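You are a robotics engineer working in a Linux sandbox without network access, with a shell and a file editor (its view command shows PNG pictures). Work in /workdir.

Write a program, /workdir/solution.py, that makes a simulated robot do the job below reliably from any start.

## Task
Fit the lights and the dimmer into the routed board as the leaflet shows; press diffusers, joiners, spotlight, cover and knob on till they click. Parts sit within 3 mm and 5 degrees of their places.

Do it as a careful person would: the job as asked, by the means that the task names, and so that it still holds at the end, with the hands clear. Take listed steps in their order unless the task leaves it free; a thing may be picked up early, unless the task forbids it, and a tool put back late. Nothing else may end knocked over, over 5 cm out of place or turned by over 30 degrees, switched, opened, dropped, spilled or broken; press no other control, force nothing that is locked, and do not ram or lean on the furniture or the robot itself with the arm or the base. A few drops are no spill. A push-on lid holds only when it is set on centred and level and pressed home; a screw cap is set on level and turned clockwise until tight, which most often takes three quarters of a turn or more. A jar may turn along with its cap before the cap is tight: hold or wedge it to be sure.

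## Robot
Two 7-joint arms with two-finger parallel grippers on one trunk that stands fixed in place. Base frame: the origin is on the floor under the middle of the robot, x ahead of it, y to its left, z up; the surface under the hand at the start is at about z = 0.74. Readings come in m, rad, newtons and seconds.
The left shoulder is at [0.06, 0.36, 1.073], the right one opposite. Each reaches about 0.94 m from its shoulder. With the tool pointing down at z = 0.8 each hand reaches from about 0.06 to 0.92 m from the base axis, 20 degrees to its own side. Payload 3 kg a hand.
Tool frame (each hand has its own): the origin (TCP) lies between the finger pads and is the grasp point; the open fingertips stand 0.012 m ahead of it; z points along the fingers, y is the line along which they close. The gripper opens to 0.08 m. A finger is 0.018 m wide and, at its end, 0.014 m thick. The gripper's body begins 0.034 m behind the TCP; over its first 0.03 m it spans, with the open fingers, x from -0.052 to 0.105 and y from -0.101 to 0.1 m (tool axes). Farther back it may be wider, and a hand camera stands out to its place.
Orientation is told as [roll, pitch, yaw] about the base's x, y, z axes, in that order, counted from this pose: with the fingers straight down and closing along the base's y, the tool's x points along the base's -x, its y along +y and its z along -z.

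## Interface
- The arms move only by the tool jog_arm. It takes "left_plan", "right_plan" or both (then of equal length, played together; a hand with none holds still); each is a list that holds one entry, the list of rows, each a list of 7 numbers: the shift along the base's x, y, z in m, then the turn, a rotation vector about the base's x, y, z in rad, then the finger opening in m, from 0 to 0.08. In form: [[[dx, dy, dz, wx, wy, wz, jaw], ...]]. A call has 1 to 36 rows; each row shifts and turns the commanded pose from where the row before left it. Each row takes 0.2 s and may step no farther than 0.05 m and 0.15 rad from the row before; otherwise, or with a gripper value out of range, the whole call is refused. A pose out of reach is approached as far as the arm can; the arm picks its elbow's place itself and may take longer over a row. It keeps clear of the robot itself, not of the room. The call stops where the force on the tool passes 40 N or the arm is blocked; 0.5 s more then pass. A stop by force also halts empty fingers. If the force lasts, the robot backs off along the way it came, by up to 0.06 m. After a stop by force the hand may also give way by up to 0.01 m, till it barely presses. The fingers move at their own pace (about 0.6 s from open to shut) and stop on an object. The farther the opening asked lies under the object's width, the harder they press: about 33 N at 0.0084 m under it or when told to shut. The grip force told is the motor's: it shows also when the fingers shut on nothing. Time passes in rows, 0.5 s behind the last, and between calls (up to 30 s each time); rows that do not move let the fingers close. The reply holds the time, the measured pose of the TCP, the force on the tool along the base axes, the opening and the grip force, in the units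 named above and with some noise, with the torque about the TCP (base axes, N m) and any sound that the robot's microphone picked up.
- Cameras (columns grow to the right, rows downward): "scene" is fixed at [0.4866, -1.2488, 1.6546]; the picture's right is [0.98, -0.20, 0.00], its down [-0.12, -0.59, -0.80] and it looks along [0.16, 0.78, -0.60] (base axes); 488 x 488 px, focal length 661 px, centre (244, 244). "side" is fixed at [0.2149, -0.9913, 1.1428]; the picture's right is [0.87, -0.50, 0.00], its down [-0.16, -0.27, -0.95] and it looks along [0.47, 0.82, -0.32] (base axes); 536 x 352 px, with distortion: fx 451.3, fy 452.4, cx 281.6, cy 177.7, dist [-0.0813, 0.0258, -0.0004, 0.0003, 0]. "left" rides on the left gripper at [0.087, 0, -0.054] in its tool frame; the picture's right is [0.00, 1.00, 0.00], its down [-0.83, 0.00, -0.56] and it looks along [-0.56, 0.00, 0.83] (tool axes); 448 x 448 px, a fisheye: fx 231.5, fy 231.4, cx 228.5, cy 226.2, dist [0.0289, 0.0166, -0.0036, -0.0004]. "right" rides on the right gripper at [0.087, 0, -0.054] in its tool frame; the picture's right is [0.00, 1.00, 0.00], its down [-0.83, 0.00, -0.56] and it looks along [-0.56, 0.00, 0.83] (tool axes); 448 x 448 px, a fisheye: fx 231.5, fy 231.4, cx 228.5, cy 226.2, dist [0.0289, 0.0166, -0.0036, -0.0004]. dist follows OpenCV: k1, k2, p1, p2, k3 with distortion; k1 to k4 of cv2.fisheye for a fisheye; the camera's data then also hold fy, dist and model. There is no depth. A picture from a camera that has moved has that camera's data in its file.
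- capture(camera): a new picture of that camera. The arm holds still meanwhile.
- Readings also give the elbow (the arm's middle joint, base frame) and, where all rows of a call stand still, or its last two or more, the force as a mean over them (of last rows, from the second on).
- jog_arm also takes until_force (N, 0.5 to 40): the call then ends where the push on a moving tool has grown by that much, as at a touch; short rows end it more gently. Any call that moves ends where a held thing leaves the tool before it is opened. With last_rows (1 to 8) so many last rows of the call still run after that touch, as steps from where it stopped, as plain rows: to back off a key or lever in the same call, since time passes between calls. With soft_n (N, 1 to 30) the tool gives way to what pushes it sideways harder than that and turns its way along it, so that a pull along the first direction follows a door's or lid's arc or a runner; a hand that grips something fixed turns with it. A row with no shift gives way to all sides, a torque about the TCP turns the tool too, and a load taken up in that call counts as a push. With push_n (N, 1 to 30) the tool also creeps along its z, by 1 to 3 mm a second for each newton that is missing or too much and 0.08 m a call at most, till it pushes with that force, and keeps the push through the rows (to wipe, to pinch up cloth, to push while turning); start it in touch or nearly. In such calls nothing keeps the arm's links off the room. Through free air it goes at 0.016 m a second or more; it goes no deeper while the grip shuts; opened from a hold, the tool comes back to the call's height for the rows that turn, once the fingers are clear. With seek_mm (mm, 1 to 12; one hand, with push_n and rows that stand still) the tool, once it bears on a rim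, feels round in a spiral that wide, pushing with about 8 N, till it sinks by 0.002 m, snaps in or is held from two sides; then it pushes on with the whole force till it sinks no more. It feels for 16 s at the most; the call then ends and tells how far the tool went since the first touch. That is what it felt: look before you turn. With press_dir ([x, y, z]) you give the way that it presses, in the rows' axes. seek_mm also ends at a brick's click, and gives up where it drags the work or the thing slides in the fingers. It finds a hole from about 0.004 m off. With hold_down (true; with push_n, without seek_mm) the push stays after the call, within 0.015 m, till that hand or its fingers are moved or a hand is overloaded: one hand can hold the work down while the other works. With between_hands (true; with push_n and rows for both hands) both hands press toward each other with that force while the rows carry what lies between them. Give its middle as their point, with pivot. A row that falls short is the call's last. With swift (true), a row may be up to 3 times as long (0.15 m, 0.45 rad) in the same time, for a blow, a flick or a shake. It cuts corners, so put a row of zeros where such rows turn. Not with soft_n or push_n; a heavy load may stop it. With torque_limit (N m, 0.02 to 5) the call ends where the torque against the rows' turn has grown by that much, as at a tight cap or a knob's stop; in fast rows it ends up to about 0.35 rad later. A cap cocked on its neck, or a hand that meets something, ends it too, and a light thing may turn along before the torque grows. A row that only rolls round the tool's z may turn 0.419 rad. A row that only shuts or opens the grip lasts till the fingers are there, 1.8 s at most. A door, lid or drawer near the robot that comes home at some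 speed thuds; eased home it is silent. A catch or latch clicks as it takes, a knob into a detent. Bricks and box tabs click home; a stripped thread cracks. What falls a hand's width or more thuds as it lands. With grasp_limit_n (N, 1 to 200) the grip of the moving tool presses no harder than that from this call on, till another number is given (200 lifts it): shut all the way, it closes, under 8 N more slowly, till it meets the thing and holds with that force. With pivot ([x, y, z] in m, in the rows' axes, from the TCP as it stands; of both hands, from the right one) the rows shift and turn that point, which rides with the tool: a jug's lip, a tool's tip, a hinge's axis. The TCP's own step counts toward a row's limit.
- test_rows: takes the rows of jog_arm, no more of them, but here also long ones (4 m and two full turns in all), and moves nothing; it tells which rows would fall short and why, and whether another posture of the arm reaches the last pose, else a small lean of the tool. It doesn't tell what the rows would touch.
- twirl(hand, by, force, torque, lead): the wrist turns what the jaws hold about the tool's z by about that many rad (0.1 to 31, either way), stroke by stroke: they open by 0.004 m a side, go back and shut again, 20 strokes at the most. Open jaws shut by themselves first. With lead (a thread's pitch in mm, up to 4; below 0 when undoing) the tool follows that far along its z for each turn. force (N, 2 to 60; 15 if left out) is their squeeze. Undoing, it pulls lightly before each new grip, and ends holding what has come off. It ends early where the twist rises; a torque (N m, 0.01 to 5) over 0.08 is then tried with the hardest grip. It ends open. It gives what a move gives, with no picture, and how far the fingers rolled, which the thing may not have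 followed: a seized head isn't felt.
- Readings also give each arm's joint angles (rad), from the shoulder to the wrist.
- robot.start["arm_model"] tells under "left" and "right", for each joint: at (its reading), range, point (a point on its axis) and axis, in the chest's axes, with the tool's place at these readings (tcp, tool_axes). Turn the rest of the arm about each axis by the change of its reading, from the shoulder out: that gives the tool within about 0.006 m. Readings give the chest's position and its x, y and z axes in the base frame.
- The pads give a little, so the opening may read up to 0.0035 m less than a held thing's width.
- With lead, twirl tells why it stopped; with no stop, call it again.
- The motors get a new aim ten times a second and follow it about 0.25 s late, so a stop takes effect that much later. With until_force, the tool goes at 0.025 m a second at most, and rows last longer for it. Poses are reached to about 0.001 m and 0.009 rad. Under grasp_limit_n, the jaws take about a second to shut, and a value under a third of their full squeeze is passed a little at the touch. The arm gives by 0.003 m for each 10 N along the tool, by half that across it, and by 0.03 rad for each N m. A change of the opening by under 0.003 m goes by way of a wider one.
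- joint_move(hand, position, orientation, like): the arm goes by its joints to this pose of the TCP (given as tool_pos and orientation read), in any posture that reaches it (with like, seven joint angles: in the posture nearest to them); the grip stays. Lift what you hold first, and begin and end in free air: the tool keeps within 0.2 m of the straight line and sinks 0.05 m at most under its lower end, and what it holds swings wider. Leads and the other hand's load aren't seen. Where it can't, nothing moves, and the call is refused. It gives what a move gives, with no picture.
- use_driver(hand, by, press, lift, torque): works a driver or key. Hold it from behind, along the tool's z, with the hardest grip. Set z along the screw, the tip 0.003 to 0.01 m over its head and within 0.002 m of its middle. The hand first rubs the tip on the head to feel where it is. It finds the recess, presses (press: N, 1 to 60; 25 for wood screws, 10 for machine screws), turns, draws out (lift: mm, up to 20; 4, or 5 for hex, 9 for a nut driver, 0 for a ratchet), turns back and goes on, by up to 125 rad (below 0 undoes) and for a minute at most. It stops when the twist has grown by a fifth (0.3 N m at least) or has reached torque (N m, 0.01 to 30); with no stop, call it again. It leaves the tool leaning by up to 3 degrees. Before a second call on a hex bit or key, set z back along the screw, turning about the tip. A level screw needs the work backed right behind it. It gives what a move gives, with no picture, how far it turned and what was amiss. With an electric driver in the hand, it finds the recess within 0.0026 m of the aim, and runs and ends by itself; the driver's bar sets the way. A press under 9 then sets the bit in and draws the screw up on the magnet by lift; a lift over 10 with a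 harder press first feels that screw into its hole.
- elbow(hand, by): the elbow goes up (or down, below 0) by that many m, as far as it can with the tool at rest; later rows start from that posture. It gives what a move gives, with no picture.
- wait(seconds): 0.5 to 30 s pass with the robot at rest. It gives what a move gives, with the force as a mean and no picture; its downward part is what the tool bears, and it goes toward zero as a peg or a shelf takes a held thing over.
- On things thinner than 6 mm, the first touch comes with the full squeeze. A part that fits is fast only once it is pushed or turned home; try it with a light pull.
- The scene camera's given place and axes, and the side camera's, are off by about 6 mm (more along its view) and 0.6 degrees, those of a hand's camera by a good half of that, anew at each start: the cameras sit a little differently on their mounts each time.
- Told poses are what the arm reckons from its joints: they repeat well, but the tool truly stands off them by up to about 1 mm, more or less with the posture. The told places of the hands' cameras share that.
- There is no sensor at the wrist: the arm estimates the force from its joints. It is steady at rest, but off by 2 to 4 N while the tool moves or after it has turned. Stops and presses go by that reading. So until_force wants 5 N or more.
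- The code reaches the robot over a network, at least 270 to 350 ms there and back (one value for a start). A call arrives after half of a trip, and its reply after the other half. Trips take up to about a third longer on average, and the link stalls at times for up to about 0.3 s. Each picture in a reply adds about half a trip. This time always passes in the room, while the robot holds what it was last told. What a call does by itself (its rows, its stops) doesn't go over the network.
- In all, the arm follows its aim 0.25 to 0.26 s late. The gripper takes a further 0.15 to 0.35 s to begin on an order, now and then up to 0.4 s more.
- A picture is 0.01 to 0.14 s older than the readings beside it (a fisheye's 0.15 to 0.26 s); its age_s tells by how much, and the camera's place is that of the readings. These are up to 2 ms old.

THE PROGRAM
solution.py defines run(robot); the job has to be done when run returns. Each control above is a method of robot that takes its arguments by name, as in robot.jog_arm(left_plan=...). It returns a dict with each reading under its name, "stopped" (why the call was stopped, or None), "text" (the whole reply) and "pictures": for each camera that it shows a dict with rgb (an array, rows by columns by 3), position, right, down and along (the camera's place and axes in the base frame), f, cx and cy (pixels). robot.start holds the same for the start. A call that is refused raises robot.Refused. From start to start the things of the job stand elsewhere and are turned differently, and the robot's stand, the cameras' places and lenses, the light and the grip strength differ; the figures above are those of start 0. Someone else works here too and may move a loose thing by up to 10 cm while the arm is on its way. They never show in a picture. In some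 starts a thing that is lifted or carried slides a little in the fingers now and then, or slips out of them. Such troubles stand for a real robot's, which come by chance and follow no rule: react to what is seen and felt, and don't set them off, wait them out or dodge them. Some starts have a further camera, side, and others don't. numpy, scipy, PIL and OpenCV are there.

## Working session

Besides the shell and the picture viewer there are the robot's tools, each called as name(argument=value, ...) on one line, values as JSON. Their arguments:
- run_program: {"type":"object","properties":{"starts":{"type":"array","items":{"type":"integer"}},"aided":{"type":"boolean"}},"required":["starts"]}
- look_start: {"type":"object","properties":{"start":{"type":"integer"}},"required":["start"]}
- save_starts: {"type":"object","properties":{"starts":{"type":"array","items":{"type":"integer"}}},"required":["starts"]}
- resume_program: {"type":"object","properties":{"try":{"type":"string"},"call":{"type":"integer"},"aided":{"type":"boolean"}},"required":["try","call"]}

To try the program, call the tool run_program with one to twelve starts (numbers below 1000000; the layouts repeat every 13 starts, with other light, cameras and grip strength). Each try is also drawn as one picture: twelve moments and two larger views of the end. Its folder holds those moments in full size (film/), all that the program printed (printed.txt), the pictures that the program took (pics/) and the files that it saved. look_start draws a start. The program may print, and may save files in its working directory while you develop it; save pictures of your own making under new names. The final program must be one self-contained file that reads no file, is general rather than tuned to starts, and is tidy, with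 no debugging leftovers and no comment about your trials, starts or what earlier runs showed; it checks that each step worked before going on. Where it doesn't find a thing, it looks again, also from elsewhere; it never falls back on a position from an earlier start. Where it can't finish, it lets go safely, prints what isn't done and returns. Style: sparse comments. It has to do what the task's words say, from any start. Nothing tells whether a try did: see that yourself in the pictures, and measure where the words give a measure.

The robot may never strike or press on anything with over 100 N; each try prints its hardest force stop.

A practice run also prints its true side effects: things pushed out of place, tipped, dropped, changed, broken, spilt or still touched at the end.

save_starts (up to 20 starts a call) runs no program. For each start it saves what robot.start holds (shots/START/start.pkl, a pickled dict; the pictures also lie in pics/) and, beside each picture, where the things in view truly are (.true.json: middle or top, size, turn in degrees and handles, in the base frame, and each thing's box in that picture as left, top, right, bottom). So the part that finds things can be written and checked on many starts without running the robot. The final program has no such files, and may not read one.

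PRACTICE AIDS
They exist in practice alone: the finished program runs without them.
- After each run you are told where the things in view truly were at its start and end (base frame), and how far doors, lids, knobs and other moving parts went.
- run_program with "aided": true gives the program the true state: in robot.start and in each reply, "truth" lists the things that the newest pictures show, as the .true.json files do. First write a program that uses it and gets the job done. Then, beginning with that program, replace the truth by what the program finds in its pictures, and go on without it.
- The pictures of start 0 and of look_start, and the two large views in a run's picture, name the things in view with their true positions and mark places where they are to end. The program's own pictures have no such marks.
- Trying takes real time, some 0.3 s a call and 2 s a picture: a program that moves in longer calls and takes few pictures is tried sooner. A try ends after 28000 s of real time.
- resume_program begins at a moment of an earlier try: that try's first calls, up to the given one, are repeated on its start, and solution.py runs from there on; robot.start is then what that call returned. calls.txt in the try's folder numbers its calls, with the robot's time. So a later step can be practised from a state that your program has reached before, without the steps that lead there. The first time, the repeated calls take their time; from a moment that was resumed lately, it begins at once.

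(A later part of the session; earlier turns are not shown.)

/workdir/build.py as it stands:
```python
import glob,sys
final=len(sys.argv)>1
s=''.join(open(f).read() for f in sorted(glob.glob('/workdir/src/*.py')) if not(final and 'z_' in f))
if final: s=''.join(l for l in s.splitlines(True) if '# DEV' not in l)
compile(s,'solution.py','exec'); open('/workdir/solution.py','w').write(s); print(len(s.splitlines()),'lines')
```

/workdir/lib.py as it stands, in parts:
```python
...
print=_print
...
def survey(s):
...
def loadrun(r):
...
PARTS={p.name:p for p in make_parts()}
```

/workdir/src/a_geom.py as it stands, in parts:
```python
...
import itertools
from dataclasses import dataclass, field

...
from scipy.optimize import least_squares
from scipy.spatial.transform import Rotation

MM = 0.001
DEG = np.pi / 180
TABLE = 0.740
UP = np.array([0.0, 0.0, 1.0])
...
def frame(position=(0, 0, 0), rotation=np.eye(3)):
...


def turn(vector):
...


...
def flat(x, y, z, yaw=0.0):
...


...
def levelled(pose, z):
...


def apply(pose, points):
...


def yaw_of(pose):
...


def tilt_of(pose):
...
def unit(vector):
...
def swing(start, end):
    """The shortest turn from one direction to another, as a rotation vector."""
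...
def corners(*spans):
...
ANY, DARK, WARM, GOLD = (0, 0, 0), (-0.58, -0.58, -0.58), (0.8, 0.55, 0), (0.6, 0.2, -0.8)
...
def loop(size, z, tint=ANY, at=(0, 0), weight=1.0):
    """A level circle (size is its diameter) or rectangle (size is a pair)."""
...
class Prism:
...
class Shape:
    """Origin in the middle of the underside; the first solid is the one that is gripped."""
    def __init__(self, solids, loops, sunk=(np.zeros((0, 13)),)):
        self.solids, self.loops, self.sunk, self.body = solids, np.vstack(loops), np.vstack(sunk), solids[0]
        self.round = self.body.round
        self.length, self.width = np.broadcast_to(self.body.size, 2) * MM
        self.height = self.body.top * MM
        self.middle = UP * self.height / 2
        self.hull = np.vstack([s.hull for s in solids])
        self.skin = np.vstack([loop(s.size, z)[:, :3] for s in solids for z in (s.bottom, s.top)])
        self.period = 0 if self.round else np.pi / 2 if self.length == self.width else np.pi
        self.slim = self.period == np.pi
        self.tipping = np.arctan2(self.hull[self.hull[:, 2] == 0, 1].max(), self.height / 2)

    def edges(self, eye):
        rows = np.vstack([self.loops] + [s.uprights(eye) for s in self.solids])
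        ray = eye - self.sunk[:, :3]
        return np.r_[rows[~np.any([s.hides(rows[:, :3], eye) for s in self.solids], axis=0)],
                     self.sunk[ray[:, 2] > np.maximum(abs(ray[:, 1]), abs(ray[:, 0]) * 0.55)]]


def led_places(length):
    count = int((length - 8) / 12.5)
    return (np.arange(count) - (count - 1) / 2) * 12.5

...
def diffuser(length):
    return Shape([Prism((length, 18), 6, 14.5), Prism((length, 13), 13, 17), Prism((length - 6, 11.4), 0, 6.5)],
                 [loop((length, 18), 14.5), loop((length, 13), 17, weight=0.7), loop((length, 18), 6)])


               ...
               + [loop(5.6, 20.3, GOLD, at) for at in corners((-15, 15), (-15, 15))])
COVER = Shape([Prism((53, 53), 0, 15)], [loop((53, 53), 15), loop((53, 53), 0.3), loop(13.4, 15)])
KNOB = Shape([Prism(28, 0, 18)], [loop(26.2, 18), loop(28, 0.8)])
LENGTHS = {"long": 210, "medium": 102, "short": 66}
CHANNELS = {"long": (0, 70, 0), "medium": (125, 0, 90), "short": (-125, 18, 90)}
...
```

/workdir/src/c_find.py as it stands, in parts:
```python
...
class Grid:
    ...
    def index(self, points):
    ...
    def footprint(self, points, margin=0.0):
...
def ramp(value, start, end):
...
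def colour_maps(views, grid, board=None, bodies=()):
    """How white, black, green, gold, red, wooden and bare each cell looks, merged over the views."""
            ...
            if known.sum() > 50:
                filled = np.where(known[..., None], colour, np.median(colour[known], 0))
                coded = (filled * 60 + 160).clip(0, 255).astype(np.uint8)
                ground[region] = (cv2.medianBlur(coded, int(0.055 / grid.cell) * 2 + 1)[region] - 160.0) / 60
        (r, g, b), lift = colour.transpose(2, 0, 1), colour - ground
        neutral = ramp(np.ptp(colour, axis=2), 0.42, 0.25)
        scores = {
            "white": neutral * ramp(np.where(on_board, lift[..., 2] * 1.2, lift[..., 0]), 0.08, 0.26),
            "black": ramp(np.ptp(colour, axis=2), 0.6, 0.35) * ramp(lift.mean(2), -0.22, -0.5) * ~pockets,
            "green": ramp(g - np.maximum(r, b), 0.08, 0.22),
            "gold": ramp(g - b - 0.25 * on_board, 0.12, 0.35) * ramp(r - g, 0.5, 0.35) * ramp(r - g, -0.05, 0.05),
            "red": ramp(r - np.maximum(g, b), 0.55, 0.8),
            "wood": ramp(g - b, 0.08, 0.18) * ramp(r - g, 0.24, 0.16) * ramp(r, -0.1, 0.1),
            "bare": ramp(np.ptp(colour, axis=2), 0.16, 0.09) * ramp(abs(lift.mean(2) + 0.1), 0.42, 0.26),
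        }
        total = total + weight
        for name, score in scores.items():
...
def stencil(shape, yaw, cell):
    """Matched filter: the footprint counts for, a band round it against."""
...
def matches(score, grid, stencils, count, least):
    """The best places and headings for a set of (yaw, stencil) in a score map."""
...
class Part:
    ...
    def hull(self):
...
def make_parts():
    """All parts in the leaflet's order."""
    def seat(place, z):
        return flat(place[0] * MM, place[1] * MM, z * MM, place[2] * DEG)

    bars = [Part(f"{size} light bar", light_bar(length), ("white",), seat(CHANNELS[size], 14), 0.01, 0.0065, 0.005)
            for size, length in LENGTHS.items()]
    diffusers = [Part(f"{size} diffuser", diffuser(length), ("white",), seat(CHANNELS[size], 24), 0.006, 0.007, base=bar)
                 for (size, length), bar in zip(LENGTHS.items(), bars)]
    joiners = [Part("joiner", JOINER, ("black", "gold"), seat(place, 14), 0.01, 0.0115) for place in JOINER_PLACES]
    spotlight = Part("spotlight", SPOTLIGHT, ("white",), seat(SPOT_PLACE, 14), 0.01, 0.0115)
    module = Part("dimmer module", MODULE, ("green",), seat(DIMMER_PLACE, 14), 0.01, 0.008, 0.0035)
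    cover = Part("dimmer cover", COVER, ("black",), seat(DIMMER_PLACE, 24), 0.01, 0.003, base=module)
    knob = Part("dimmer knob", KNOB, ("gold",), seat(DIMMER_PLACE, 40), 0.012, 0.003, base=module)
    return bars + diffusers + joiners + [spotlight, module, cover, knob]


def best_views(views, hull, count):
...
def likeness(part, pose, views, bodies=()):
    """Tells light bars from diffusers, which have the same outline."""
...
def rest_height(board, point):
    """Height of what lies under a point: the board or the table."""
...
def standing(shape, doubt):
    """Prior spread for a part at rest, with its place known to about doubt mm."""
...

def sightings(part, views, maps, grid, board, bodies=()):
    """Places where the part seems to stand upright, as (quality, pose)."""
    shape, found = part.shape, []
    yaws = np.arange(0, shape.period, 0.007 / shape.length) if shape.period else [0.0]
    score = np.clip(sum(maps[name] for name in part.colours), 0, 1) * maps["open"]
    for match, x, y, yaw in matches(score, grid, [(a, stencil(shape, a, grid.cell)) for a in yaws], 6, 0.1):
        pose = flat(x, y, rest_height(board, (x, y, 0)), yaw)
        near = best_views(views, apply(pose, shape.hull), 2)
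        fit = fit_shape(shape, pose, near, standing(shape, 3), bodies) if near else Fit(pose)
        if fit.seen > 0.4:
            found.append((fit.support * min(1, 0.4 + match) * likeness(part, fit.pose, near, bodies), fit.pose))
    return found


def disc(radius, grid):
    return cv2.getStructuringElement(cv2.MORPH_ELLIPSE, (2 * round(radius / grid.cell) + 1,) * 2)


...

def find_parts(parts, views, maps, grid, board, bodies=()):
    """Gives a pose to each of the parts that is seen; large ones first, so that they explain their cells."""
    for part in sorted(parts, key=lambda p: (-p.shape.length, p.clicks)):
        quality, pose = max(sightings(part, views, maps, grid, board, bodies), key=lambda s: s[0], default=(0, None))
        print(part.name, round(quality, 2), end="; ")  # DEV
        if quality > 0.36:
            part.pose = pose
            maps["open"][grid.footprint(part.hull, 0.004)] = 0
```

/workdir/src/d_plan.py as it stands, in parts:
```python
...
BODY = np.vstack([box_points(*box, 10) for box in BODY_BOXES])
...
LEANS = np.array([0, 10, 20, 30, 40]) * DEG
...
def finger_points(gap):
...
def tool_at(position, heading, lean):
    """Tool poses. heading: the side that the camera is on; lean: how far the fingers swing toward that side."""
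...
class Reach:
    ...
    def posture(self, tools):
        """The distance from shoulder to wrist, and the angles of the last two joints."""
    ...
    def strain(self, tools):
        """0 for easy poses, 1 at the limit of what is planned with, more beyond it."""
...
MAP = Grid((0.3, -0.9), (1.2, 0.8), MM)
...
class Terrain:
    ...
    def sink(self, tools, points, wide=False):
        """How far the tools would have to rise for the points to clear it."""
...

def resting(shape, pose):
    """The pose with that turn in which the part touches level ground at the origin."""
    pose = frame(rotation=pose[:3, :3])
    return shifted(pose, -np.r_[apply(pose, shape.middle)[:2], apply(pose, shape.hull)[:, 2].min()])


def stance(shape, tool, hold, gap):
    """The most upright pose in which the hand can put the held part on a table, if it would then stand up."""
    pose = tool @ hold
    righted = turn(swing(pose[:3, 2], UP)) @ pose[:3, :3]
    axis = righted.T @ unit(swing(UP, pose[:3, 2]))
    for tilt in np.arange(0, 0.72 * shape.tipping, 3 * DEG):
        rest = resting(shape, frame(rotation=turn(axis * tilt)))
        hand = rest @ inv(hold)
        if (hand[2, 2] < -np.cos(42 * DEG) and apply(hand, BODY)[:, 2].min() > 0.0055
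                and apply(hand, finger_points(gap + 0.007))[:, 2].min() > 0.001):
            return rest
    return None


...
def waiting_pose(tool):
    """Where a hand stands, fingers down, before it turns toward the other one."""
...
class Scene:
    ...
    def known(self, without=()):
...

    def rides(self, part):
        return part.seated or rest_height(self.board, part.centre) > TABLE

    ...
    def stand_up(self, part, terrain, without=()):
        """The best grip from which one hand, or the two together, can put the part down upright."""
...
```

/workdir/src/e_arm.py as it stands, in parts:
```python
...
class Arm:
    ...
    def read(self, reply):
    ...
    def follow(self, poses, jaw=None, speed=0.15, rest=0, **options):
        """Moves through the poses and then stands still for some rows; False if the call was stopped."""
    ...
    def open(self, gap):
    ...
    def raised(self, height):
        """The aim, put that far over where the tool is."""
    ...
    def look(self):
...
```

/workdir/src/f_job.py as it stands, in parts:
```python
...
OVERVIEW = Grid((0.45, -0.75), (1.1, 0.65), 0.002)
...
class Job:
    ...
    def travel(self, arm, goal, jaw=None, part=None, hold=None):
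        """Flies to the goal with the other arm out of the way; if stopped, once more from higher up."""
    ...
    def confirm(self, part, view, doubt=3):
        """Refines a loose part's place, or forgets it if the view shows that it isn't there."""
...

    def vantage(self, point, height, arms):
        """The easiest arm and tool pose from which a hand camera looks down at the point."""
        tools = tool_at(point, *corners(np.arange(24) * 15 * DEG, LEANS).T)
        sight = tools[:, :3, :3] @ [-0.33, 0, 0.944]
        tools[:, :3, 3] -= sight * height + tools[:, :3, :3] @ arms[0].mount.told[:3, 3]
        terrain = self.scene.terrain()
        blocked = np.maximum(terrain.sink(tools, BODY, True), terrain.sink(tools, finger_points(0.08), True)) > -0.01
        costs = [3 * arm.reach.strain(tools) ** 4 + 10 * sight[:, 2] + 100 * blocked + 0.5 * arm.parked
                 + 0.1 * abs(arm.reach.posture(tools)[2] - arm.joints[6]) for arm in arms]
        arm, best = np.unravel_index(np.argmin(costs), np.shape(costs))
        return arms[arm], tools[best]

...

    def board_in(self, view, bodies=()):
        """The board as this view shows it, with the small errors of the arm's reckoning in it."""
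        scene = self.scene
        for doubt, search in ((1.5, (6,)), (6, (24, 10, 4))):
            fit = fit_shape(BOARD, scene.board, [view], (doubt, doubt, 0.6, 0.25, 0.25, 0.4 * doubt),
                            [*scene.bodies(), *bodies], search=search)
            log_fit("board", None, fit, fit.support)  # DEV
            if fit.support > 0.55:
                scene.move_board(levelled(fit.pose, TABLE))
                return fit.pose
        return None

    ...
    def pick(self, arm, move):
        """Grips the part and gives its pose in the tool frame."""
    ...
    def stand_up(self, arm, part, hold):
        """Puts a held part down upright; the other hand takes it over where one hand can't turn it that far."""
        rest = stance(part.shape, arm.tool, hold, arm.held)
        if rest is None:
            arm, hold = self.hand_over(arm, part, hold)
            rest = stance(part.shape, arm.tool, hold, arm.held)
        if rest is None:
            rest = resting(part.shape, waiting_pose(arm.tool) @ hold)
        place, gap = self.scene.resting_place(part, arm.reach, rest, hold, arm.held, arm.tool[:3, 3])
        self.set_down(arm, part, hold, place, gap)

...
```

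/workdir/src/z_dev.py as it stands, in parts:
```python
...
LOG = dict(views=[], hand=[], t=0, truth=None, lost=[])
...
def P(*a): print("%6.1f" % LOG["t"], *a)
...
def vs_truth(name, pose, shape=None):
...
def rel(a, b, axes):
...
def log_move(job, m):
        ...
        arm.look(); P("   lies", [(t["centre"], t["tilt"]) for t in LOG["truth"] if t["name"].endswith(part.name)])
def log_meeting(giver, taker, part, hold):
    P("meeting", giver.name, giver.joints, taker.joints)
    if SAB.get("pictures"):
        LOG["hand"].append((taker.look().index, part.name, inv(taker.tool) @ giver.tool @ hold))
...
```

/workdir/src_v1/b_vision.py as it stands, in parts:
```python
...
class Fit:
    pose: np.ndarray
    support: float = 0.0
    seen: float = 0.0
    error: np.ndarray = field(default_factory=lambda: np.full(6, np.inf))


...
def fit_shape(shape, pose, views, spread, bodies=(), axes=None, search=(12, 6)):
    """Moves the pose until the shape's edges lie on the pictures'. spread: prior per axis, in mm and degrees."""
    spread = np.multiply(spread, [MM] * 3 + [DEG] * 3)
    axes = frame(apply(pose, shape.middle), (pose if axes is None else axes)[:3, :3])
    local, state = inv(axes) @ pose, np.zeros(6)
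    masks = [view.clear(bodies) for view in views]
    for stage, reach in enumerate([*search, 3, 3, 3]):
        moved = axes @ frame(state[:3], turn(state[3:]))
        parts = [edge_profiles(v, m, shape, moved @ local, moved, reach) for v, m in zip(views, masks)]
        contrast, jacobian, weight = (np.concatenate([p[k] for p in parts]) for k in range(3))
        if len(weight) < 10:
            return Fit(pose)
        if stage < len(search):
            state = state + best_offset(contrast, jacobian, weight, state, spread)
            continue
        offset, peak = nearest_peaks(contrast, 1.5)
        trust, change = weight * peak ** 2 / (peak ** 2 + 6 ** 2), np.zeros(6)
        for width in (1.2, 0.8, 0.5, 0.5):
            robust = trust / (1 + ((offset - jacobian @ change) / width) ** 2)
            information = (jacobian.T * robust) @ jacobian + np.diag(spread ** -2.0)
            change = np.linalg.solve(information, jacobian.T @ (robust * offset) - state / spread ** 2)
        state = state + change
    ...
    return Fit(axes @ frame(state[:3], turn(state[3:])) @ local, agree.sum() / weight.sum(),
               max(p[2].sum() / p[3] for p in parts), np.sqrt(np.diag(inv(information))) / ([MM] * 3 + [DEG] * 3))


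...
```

View /workdir/v/a.png

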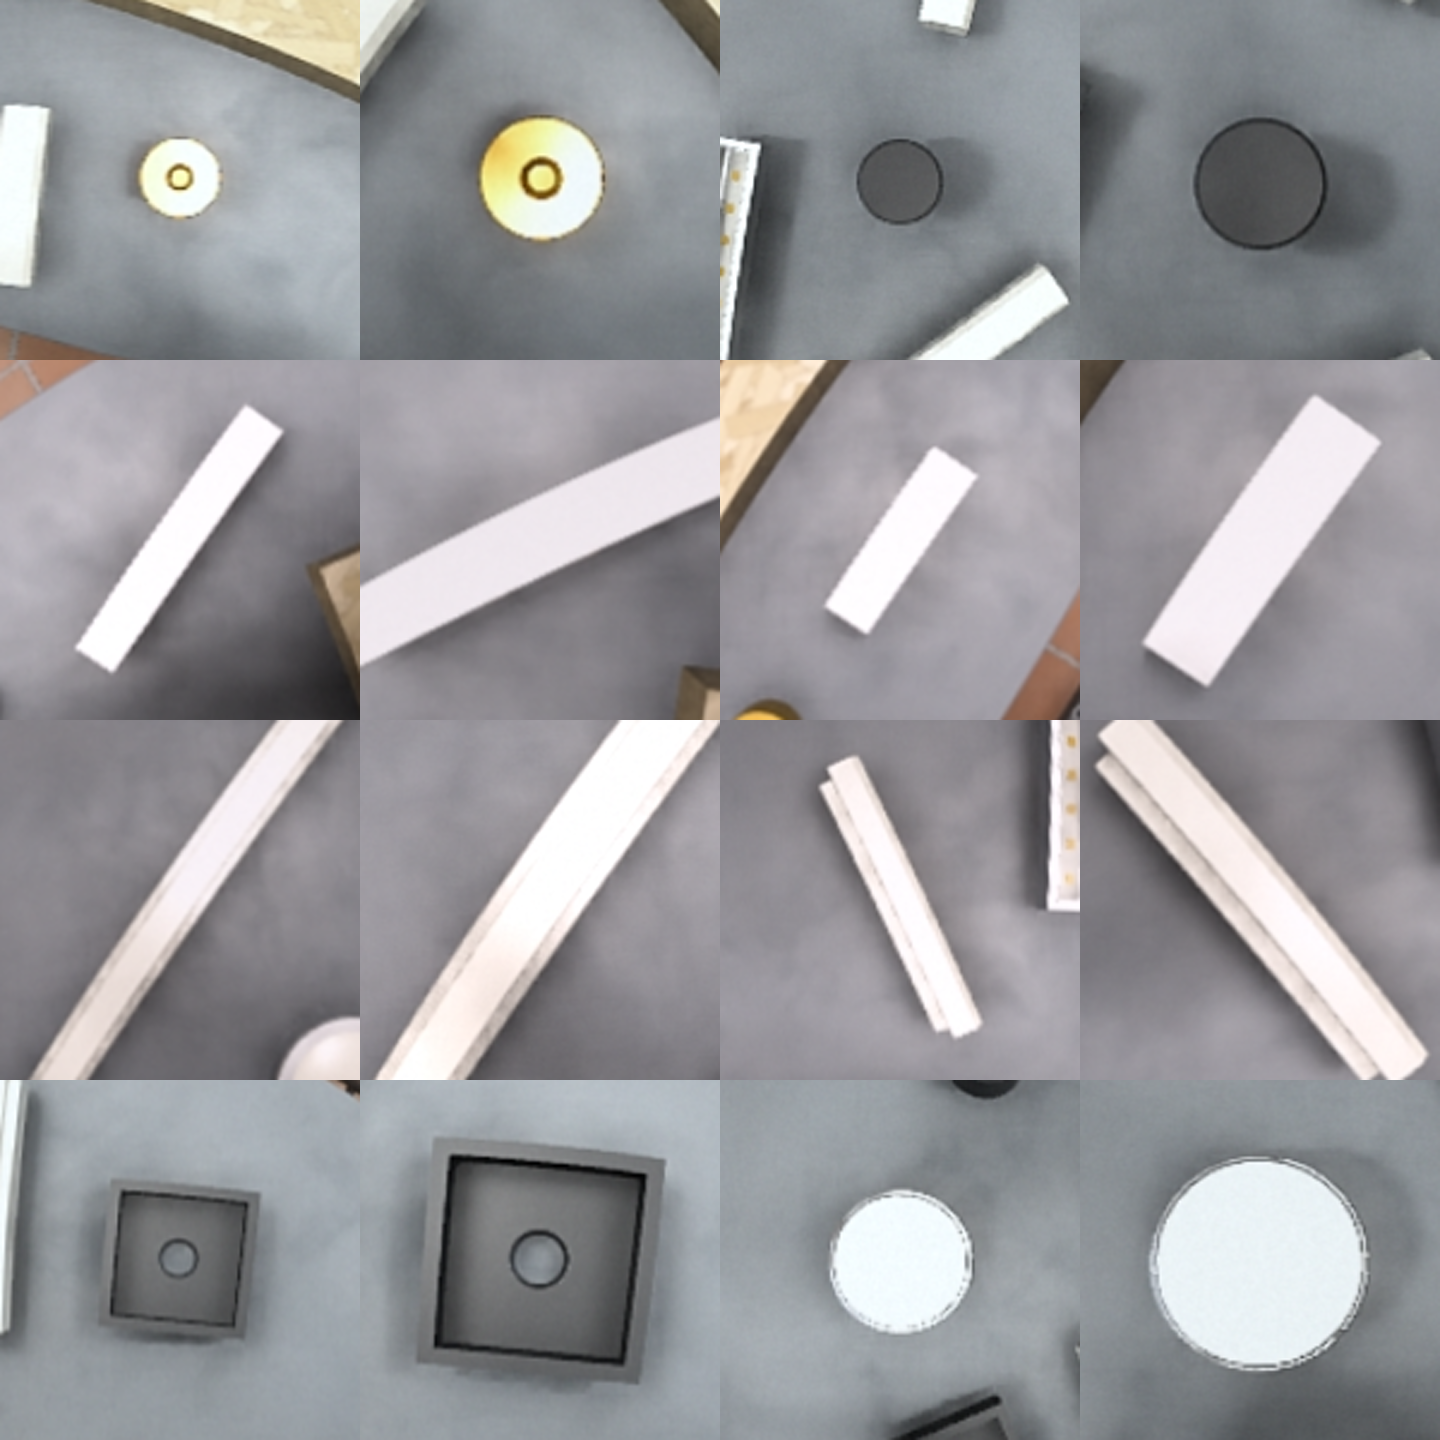

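```bash
cd /workdir && mkdir -p exps && mv src/z_exp.py exps/flips.py && python - <<'E'
import re
def sub(f,a,b):
    s=open(f).read(); assert s.count(a)==1,(f,a,s.count(a)); open(f,'w').write(s.replace(a,b))
A='src/a_geom.py'
sub(A,'''    return Shape([Prism((length, 18), 6, 14.5), Prism((length, 13), 13, 17), Prism((length - 6, 11.4), 0, 6.5)],
                 [loop((length, 18), 14.5), loop((length, 13), 17, weight=0.7), loop((length, 18), 6)])''',
'''    return Shape([Prism((length, 18), 5, 14.5), Prism((length, 13), 13, 17), Prism((length - 6, 9.6), 0, 5.5)],
                 [loop((length, 18), 14.5), loop((length, 13), 17, weight=0.7), loop((length, 18), 5),
                  loop((length - 6, 9.6), 0, weight=0.5)])''')
sub(A,'''COVER = Shape([Prism((53, 53), 0, 15)], [loop((53, 53), 15), loop((53, 53), 0.3), loop(13.4, 15)])
KNOB = Shape([Prism(28, 0, 18)], [loop(26.2, 18), loop(28, 0.8)])''',
'''COVER = Shape([Prism((53, 53), 0, 15)],
              [loop((53, 53), 15), loop((53, 53), 0.3), loop(13.4, 15), loop((45.6, 45.6), 0, DARK)])
KNOB = Shape([Prism(28, 0, 18)], [loop(26.2, 18), loop(28, 0.8), loop(8.4, 0, DARK, weight=3)])''')
sub(A,'''        self.tipping = np.arctan2(self.hull[self.hull[:, 2] == 0, 1].max(), self.height / 2)
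''','''        self.tipping = np.arctan2(self.hull[self.hull[:, 2] == 0, 1].max(), self.height / 2)

    def resting(self, rotation):
        """The pose with that turn in which the part touches level ground, its middle over the origin."""
        return frame(-np.r_[(rotation @ self.middle)[:2], (self.hull @ rotation[2]).min()], rotation)

    def rests(self):
        """The poses in which the part can lie on level ground."""
        poses = [self.resting(turn([roll * DEG, 0, 0])) for roll in range(-1, 182)]
        heights = np.array([apply(pose, self.middle)[2] for pose in poses])
        return [poses[k] for k in argrelmin(heights)[0]]
''')
sub(A,'from scipy.spatial','from scipy.signal import argrelmin\nfrom scipy.spatial')
D='src/d_plan.py'
s=open(D).read()
i,j=s.index('def resting(shape, pose):'),s.index('def stance(')
s=s[:i]+s[j:]
s=s.replace('rest = resting(shape, frame(rotation=turn(axis * tilt)))','rest = shape.resting(turn(axis * tilt))')
s=s.replace('''    righted = turn(swing(pose[:3, 2], UP)) @ pose[:3, :3]
    axis = righted.T @ unit(swing(UP, pose[:3, 2]))''','''    axis = pose[:3, :3].T @ unit(swing(UP, pose[:3, 2]))''')
open(D,'w').write(s)
sub('src/f_job.py','rest = resting(part.shape, waiting_pose(arm.tool) @ hold)','rest = part.shape.resting((waiting_pose(arm.tool) @ hold)[:3, :3])')
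sub('src/c_find.py','seat(CHANNELS[size], 24), 0.006, 0.007, base=bar)','seat(CHANNELS[size], 25), 0.005, 0.0065, base=bar)')
E
cat > t10.py <<'E'
from lib import *
for n,p in PARTS.items(): print(n,[round(tilt_of(r)/DEG) for r in p.shape.rests()], round(p.shape.tipping/DEG))
L,V=loadrun('015')
for i,name,pose in L['lost']:
    sh=PARTS[name].shape; t=time.time()
    pose=flat(*apply(pose,sh.middle)[:2],TABLE)@sh.resting(pose[:3,:3])
    f=fit_shape(sh,pose,[V[i]],standing(sh,3),axes=np.eye(4))
    print(i,name,'%.2f'%f.support,rel(pose,f.pose,np.eye(4)),'%.3f'%(time.time()-t))
E
python t10.py
```

```text
long light bar [0, 90, 180] 48
medium light bar [0, 90, 180] 48
short light bar [0, 90, 180] 48
long diffuser [0, 50, 90, 135, 180] 34
medium diffuser [0, 50, 90, 135, 180] 34
short diffuser [0, 50, 90, 135, 180] 34
joiner [0, 90, 180] 54
spotlight [0, 73, 90, 180] 66
dimmer module [0, 90, 136, 180] 66
dimmer cover [0, 90, 180] 74
dimmer knob [0, 90, 180] 58
18 dimmer knob 0.80 [ 0.7  0.1 -0.1  0.   0.   0.3] 0.009
19 dimmer knob 0.55 [ 0.5 -0.4 -0.1 -0.  -0.  -5.7] 0.006
26 joiner 0.76 [-0.4 -0.7  0.1  0.  -0.   1.5] 0.005
27 joiner 0.87 [-0.3 -1.   0.1  0.  -0.   3.6] 0.005
34 medium light bar 0.87 [-0.7 -0.5 -0.1  0.  -0.   0.2] 0.010
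35 medium light bar 0.76 [-0.7 -0.4 -0.1  0.  -0.   0.2] 0.007
42 short light bar 0.94 [-0.3  0.1 -0.   0.   0.  -0.2] 0.007
43 short light bar 0.91 [-0.1  0.2 -0.1 -0.   0.  -0.1] 0.006
50 long diffuser 0.90 [-0.1 -0.2 -0.3 -0.  -0.   0. ] 0.013
51 long diffuser 0.78 [ 0.5  0.6 -0.   0.   0.  -0.1] 0.011
58 medium diffuser 0.65 [-0.2  0.6 -0.   0.   0.  -0.2] 0.011
59 medium diffuser 0.51 [-0.5  1.  -0.1 -0.  -0.   0. ] 0.009
66 dimmer cover 0.85 [-0.1 -0.6  0.1  0.   0.   0.1] 0.009
67 dimmer cover 0.80 [ 0.  -0.2  0.3  0.   0.   0. ] 0.009
74 spotlight 0.64 [-1.2 -0.4 -0.   0.  -0.   2.9] 0.008
75 spotlight 0.51 [-1.6 -0.3 -0.1  0.  -0.   1.7] 0.008
```

```bash
cd /workdir && cat > ed.py <<'E'
def sub(f,a,b):
    f='/workdir/src/'+{'a':'a_geom','b':'b_vision','c':'c_find','d':'d_plan','e':'e_arm','f':'f_job','z':'z_dev'}[f]+'.py'
    s=open(f).read(); assert s.count(a)==1,(f,a,s.count(a)); open(f,'w').write(s.replace(a,b))
def between(f,a,b,new):
    f='/workdir/src/'+{'a':'a_geom','b':'b_vision','c':'c_find','d':'d_plan','e':'e_arm','f':'f_job','z':'z_dev'}[f]+'.py'
    s=open(f).read(); assert s.count(a)==1,(f,a,s.count(a)); i=s.index(a); j=s.index(b,i+1) if b else len(s); open(f,'w').write(s[:i]+new+s[j:])
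E
python - <<'E'
from ed import *
sub('b','''    seen: float = 0.0
    error: np.ndarray = field(default_factory=lambda: np.full(6, np.inf))
''','''    seen: float = 0.0
    evidence: float = 0.0
''')
sub('b','''max(p[2].sum() / p[3] for p in parts), np.sqrt(np.diag(inv(information))) / ([MM] * 3 + [DEG] * 3))''','''max(p[2].sum() / p[3] for p in parts), (agree - 0.35 * weight).sum())''')
sub('a','from dataclasses import dataclass, field','from dataclasses import dataclass')
between('c','def sightings(','def disc(','''def blobs(part, maps, grid):
    """Places that have the part's colour and about its outline, as (match, x, y, yaw)."""
    shape = part.shape
    yaws = np.arange(0, shape.period, 0.007 / shape.length) if shape.period else [0.0]
    score = np.clip(sum(maps[name] for name in part.colours), 0, 1) * maps["open"]
    return matches(score, grid, [(yaw, stencil(shape, yaw, grid.cell)) for yaw in yaws], 6, 0.1)


def sightings(part, views, maps, grid, board):
    """Places where the part seems to stand upright, as (quality, pose)."""
    for match, x, y, yaw in blobs(part, maps, grid):
        pose = flat(x, y, rest_height(board, (x, y, 0)), yaw)
        near = best_views(views, apply(pose, part.shape.hull), 2)
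        fit = fit_shape(part.shape, pose, near, standing(part.shape, 3)) if near else Fit(pose)
        if fit.seen > 0.4:
            yield fit.support * min(1, 0.4 + match) * likeness(part, fit.pose, near), fit.pose


def lying(shape, place, views, levels, bodies):
    """The best fit of a part that lies near a place in any way; levels: the heights of the ground there."""
    fits = []
    for rest, level in itertools.product(shape.rests(), levels):
        period = shape.period if abs(rest[2, 2]) > 0.99 else 2 * np.pi
        for yaw in np.arange(0, period - 0.01, np.pi if shape.slim else 30 * DEG) if period else [0.0]:
            spread = (4, 4, 0.3, 0.1, 0.1, 0.25 / shape.length if shape.slim else 10)
            fits.append(fit_shape(shape, levelled(place, level) @ flat(0, 0, 0, yaw) @ rest, views, spread, bodies,
                                  np.eye(4), (16, 8, 4)))
    fits.sort(key=lambda fit: -fit.evidence)
    if len(levels) == 1:
        return fits[0]
    leaning = []
    for fit, tip in itertools.product(fits[:4], np.r_[np.eye(3)[:2], -np.eye(3)[:2], [[0, 0, 0]]]):
        spread = np.array([3, 3, 4, 12, min(12, 0.7 / shape.length), min(8, 0.25 / shape.length)])
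        middle = frame(apply(fit.pose, shape.middle), flat(0, 0, 0, yaw_of(fit.pose))[:3, :3])
        pose = middle @ frame(rotation=turn(tip * spread[3:] * 1.7 * DEG)) @ inv(middle) @ fit.pose
        leaning.append(fit_shape(shape, pose, views, spread, bodies, middle, (16, 8, 4)))
    best = max(leaning, key=lambda fit: fit.evidence)
    return best if best.evidence > 1.15 * fits[0].evidence else fits[0]


''')
sub('c','def find_parts(parts, views, maps, grid, board, bodies=()):','def find_parts(parts, views, maps, grid, board):')
sub('c','max(sightings(part, views, maps, grid, board, bodies), key','max(sightings(part, views, maps, grid, board), key')
sub('c','ramp(lift.mean(2), -0.22, -0.5) * ~pockets,','ramp(lift.mean(2), -0.22, -0.5) * (1 - 0.7 * pockets),')
between('f','    def vantage(','    def board_in(','''    def vantage(self, point, away, side, arms):
        """The easiest arm and tool pose from which a hand camera sees the point from about that side."""
        heading, lean, angle = corners(np.arange(24) * 15 * DEG, LEANS, np.array([19, 32, 45]) * DEG).T
        tools = tool_at(point, heading, lean)
        sight = tools[:, :3, 2] * np.cos(angle)[:, None] - tools[:, :3, 0] * np.sin(angle)[:, None]
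        tools[:, :3, 3] -= sight * away + tools[:, :3, :3] @ arms[0].mount.told[:3, 3]
        terrain = self.scene.terrain()
        blocked = np.maximum(terrain.sink(tools, BODY, True), terrain.sink(tools, finger_points(0.08), True)) > -0.012
        costs = [3 * arm.reach.strain(tools) ** 4 + 20 * sight @ unit(side) + 100 * blocked + 0.5 * arm.parked
                 + 0.1 * abs(arm.reach.posture(tools)[2] - arm.joints[6]) + 2 * (angle - 19 * DEG) for arm in arms]
        arm, best = np.unravel_index(np.argmin(costs), np.shape(costs))
        return arms[arm], tools[best]

    def look_at(self, point, away=0.22, side=UP, arms=None):
        arm, tool = self.vantage(point, away, side, arms or self.arms)
        self.travel(arm, tool, 0.08)
        return arm.look()

    def inspect(self, part, place, view):
        """Looks at a place from all sides, and gives a pose to the lost part that lies there."""
        scene, arm = self.scene, next(arm for arm in self.arms if arm.mount is view.mount)
        lost = [other for other in scene.parts if other.pose is None and other.colours == part.colours]
        views = [self.look_at(place[:3, 3], 0.13 + 0.3 * part.shape.length, place[:3, :3] @ side, [arm])
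                 for side in ((0, 0.7, 1), (0.7, 0, 1), (0, -0.7, 1), (-0.7, 0, 1))]
        ground = scene.terrain().height[MAP.footprint(apply(place, part.shape.hull), 0.005)]
        heights, counts = np.unique(ground.round(3), return_counts=True)
        levels, bodies = heights[np.argsort(-counts)[:3]], scene.look_alikes(part)
        fits = {other: lying(other.shape, place, views, levels, bodies) for other in lost}
        found = max(fits, key=lambda other: fits[other].evidence)
        log_lying(found, fits[found], place, views, levels, bodies)  # DEV
        if fits[found].support > 0.42:
            found.pose = fits[found].pose

    def search(self, part):
        """Looks for a part, first where it was last, then all over the table."""
        scene, untried = self.scene, self.open.copy()
        points = corners((0.64, 0.82), scene.board[1, 3] + np.array([-0.45, -0.28, 0, 0.24, 0.38]), (TABLE,))
        last = points[8 if part.shape.slim else 1] if part.last is None else part.last
        for point in [last, *sorted(points, key=lambda point: norm(point - last))]:
            view = self.look_at(np.r_[point[:2], TABLE])
            for other in scene.known():
                if not other.seated and norm(other.centre - point) < 0.15:
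                    self.confirm(other, view)
            for _ in range(3):
                maps = colour_maps([view], OVERVIEW, scene.board, scene.look_alikes(part))
                maps["open"] *= untried * (maps["seen"] > 0.12)
                match, x, y, yaw = max(blobs(part, maps, OVERVIEW), default=(0, 0, 0, 0),
                                       key=lambda blob: blob[0] - 1.5 * norm(blob[1:3] - last[:2]))
                print("   blob %.2f %.3f %.3f" % (match, x, y))  # DEV
                if not match:
                    break
                place = flat(x, y, rest_height(scene.board, (x, y, 0)) + 0.01, yaw)
                self.inspect(part, place, view)
                if part.pose is not None:
                    return True
                untried[OVERVIEW.footprint(apply(place, part.shape.hull))] = 0
        return False

''')
sub('d','''    def rides(self, part):''','''    def look_alikes(self, part):
        """The bodies of the known parts that could be taken for this one."""
        return self.bodies([other for other in self.parts if other is part.base or not {*other.colours} & {*part.colours}])

    def rides(self, part):''')
sub('z','def log_meeting(','''def log_lying(part, fit, place, views, levels, bodies):
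    LOG["lost"].append(dict(name=part.name, pose=fit.pose, place=place, views=[v.index for v in views], levels=levels, bodies=bodies))
    P("  v%d lying %s sup %.2f ev %.0f at %s levels %s" % (views[0].index, part.name, fit.support, fit.evidence, apply(fit.pose, part.shape.middle).round(3).tolist(), levels.tolist()), vs_truth(part.name, fit.pose, part.shape))
def log_meeting(''')
E
cat > src/z_exp.py <<'E'
def drops(job):
    job.survey(); sc = job.scene; rng = np.random.default_rng(int(sc.board[0, 3] * 1e5))
    for p in sc.parts:
        if p.pose is None: job.search(p)
    order = [sc.parts[k] for k in rng.permutation(13)] * 2
    for part in order[:22]:
        if part.pose is None: continue
        move = sc.stand_up(part, sc.terrain([part]))
        if not np.isfinite(move.cost): P("no grip", part.name); continue
        log_move(job, move); arm = job.arms[move.arm]
        try:
            hold = job.pick(arm, move)
            if hold is not None:
                terrain = sc.terrain([part])
                for _ in range(500):
                    u = rng.random()
                    xy = apply(sc.board, [rng.uniform(-.17, .17), rng.uniform(-.11, .11), 0])[:2] if u < .4 else (sc.board @ part.seat)[:2, 3] + rng.normal(size=2) * .006 if u < .65 else np.array([rng.uniform(.64, .8), sc.board[1, 3] + rng.uniform(-.4, .4)])
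                    tool = tool_at((*xy, 0), rng.uniform(0, 6.28), rng.uniform(-10, 40) * DEG)
                    tool[:3, :3] = tool[:3, :3] @ turn([rng.normal() * .2, 0, 0])
                    tool[2, 3] += max(terrain.sink(tool, apply(hold, part.shape.skin)) + rng.uniform(.012, .04), terrain.sink(tool, BODY, True) + .01, terrain.sink(tool, finger_points(.08), True) + .005)
                    if arm.reach.strain(tool) < .7 and xy[0] > .62: break
                job.travel(arm, tool, None, part, hold)
                part.last = apply(arm.tool @ hold, part.shape.middle)
                arm.follow([arm.aim, arm.aim, arm.aim, arm.raised(.04)], min(.08, arm.held + .02), speed=.08)
        except Slipped as e:
            P("slipped"); part.last = e.args[0].tool[:3, 3]
        if part.pose is None and not job.search(part): P("not found", part.name)
EXPERIMENT = drops
E
python build.py
```

```text
1999 lines
```

run_program(starts=[31], aided=true)

```text
start 31: the program ran to its end; ended at 1924 s after 679 calls; force stops 1, the hardest at 60 N; side effects: lp joiner1 on the floor; picture: runs/016_start31/film.png
truly, at the start (base frame, m): routed board middle [0.776, -0.038, 0.752], turned -90.0 degrees; long light bar middle [0.878, 0.338, 0.748], turned 160.0 degrees; medium light bar middle [0.823, 0.165, 0.748], turned 5.0 degrees; short light bar middle [0.716, 0.373, 0.748], turned 65.0 degrees; dimmer module middle [0.764, -0.286, 0.759], turned -176.0 degrees; long diffuser middle [0.769, 0.206, 0.748], turned 2.0 degrees; medium diffuser middle [0.904, 0.221, 0.748], turned 91.0 degrees; short diffuser middle [0.651, 0.264, 0.748], turned 17.0 degrees; round joiner middle [0.626, -0.19, 0.751], turned -91.0 degrees; round joiner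 middle [0.6, -0.082, 0.751], turned -166.0 degrees; round joiner middle [0.678, -0.45, 0.751], turned 146.0 degrees; round spotlight middle [0.86, -0.265, 0.751], turned -137.0 degrees; dimmer cover middle [0.684, -0.348, 0.747], turned -5.0 degrees; dimmer knob middle [0.854, -0.454, 0.749], turned -126.0 degrees
truly, at the end (base frame, m): routed board middle [0.776, -0.038, 0.752], turned -90.0 degrees; long light bar middle [0.781, -0.066, 0.772], turned -102.0 degrees; medium light bar middle [0.696, 0.252, 0.748], turned -101.0 degrees; short light bar middle [0.777, 0.125, 0.772], turned -16.0 degrees; dimmer module middle [0.722, -0.135, 0.783], turned -177.0 degrees; long diffuser middle [0.656, 0.032, 0.749], turned -90.0 degrees; medium diffuser middle [0.904, 0.221, 0.748], turned 91.0 degrees; short diffuser middle [0.691, 0.081, 0.772], turned 154.0 degrees; round joiner middle [0.712, 0.346, 0.751], turned -14.0 degrees; round joiner middle [1.013, -0.174, 0.015], turned -148.0 degrees; round joiner middle [0.577, 0.079, 0.755], turned -78.0 degrees; round spotlight middle [0.739, -0.038, 0.78], turned -138.0 degrees; dimmer cover middle [0.695, -0.063, 0.771], turned 87.0 degrees; dimmer knob middle [0.772, 0.094, 0.773], turned 123.0 degrees; light panel leaflet middle [1.058, -0.053, 0.873], turned -99.0 degrees
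fell short right [-16.1  17.7   1.5   0.6   0.9   2.9] [-0.264, 1.026, -0.188, 1.105, 0.192, 1.045, 1.581]
fell short right [ 0.4  0.6  4.2 -0.2 -0.6 -0.1] [-0.162, 1.154, -0.442, 0.934, 0.449, 1.124, 1.543]
1740.8 not found joiner
```

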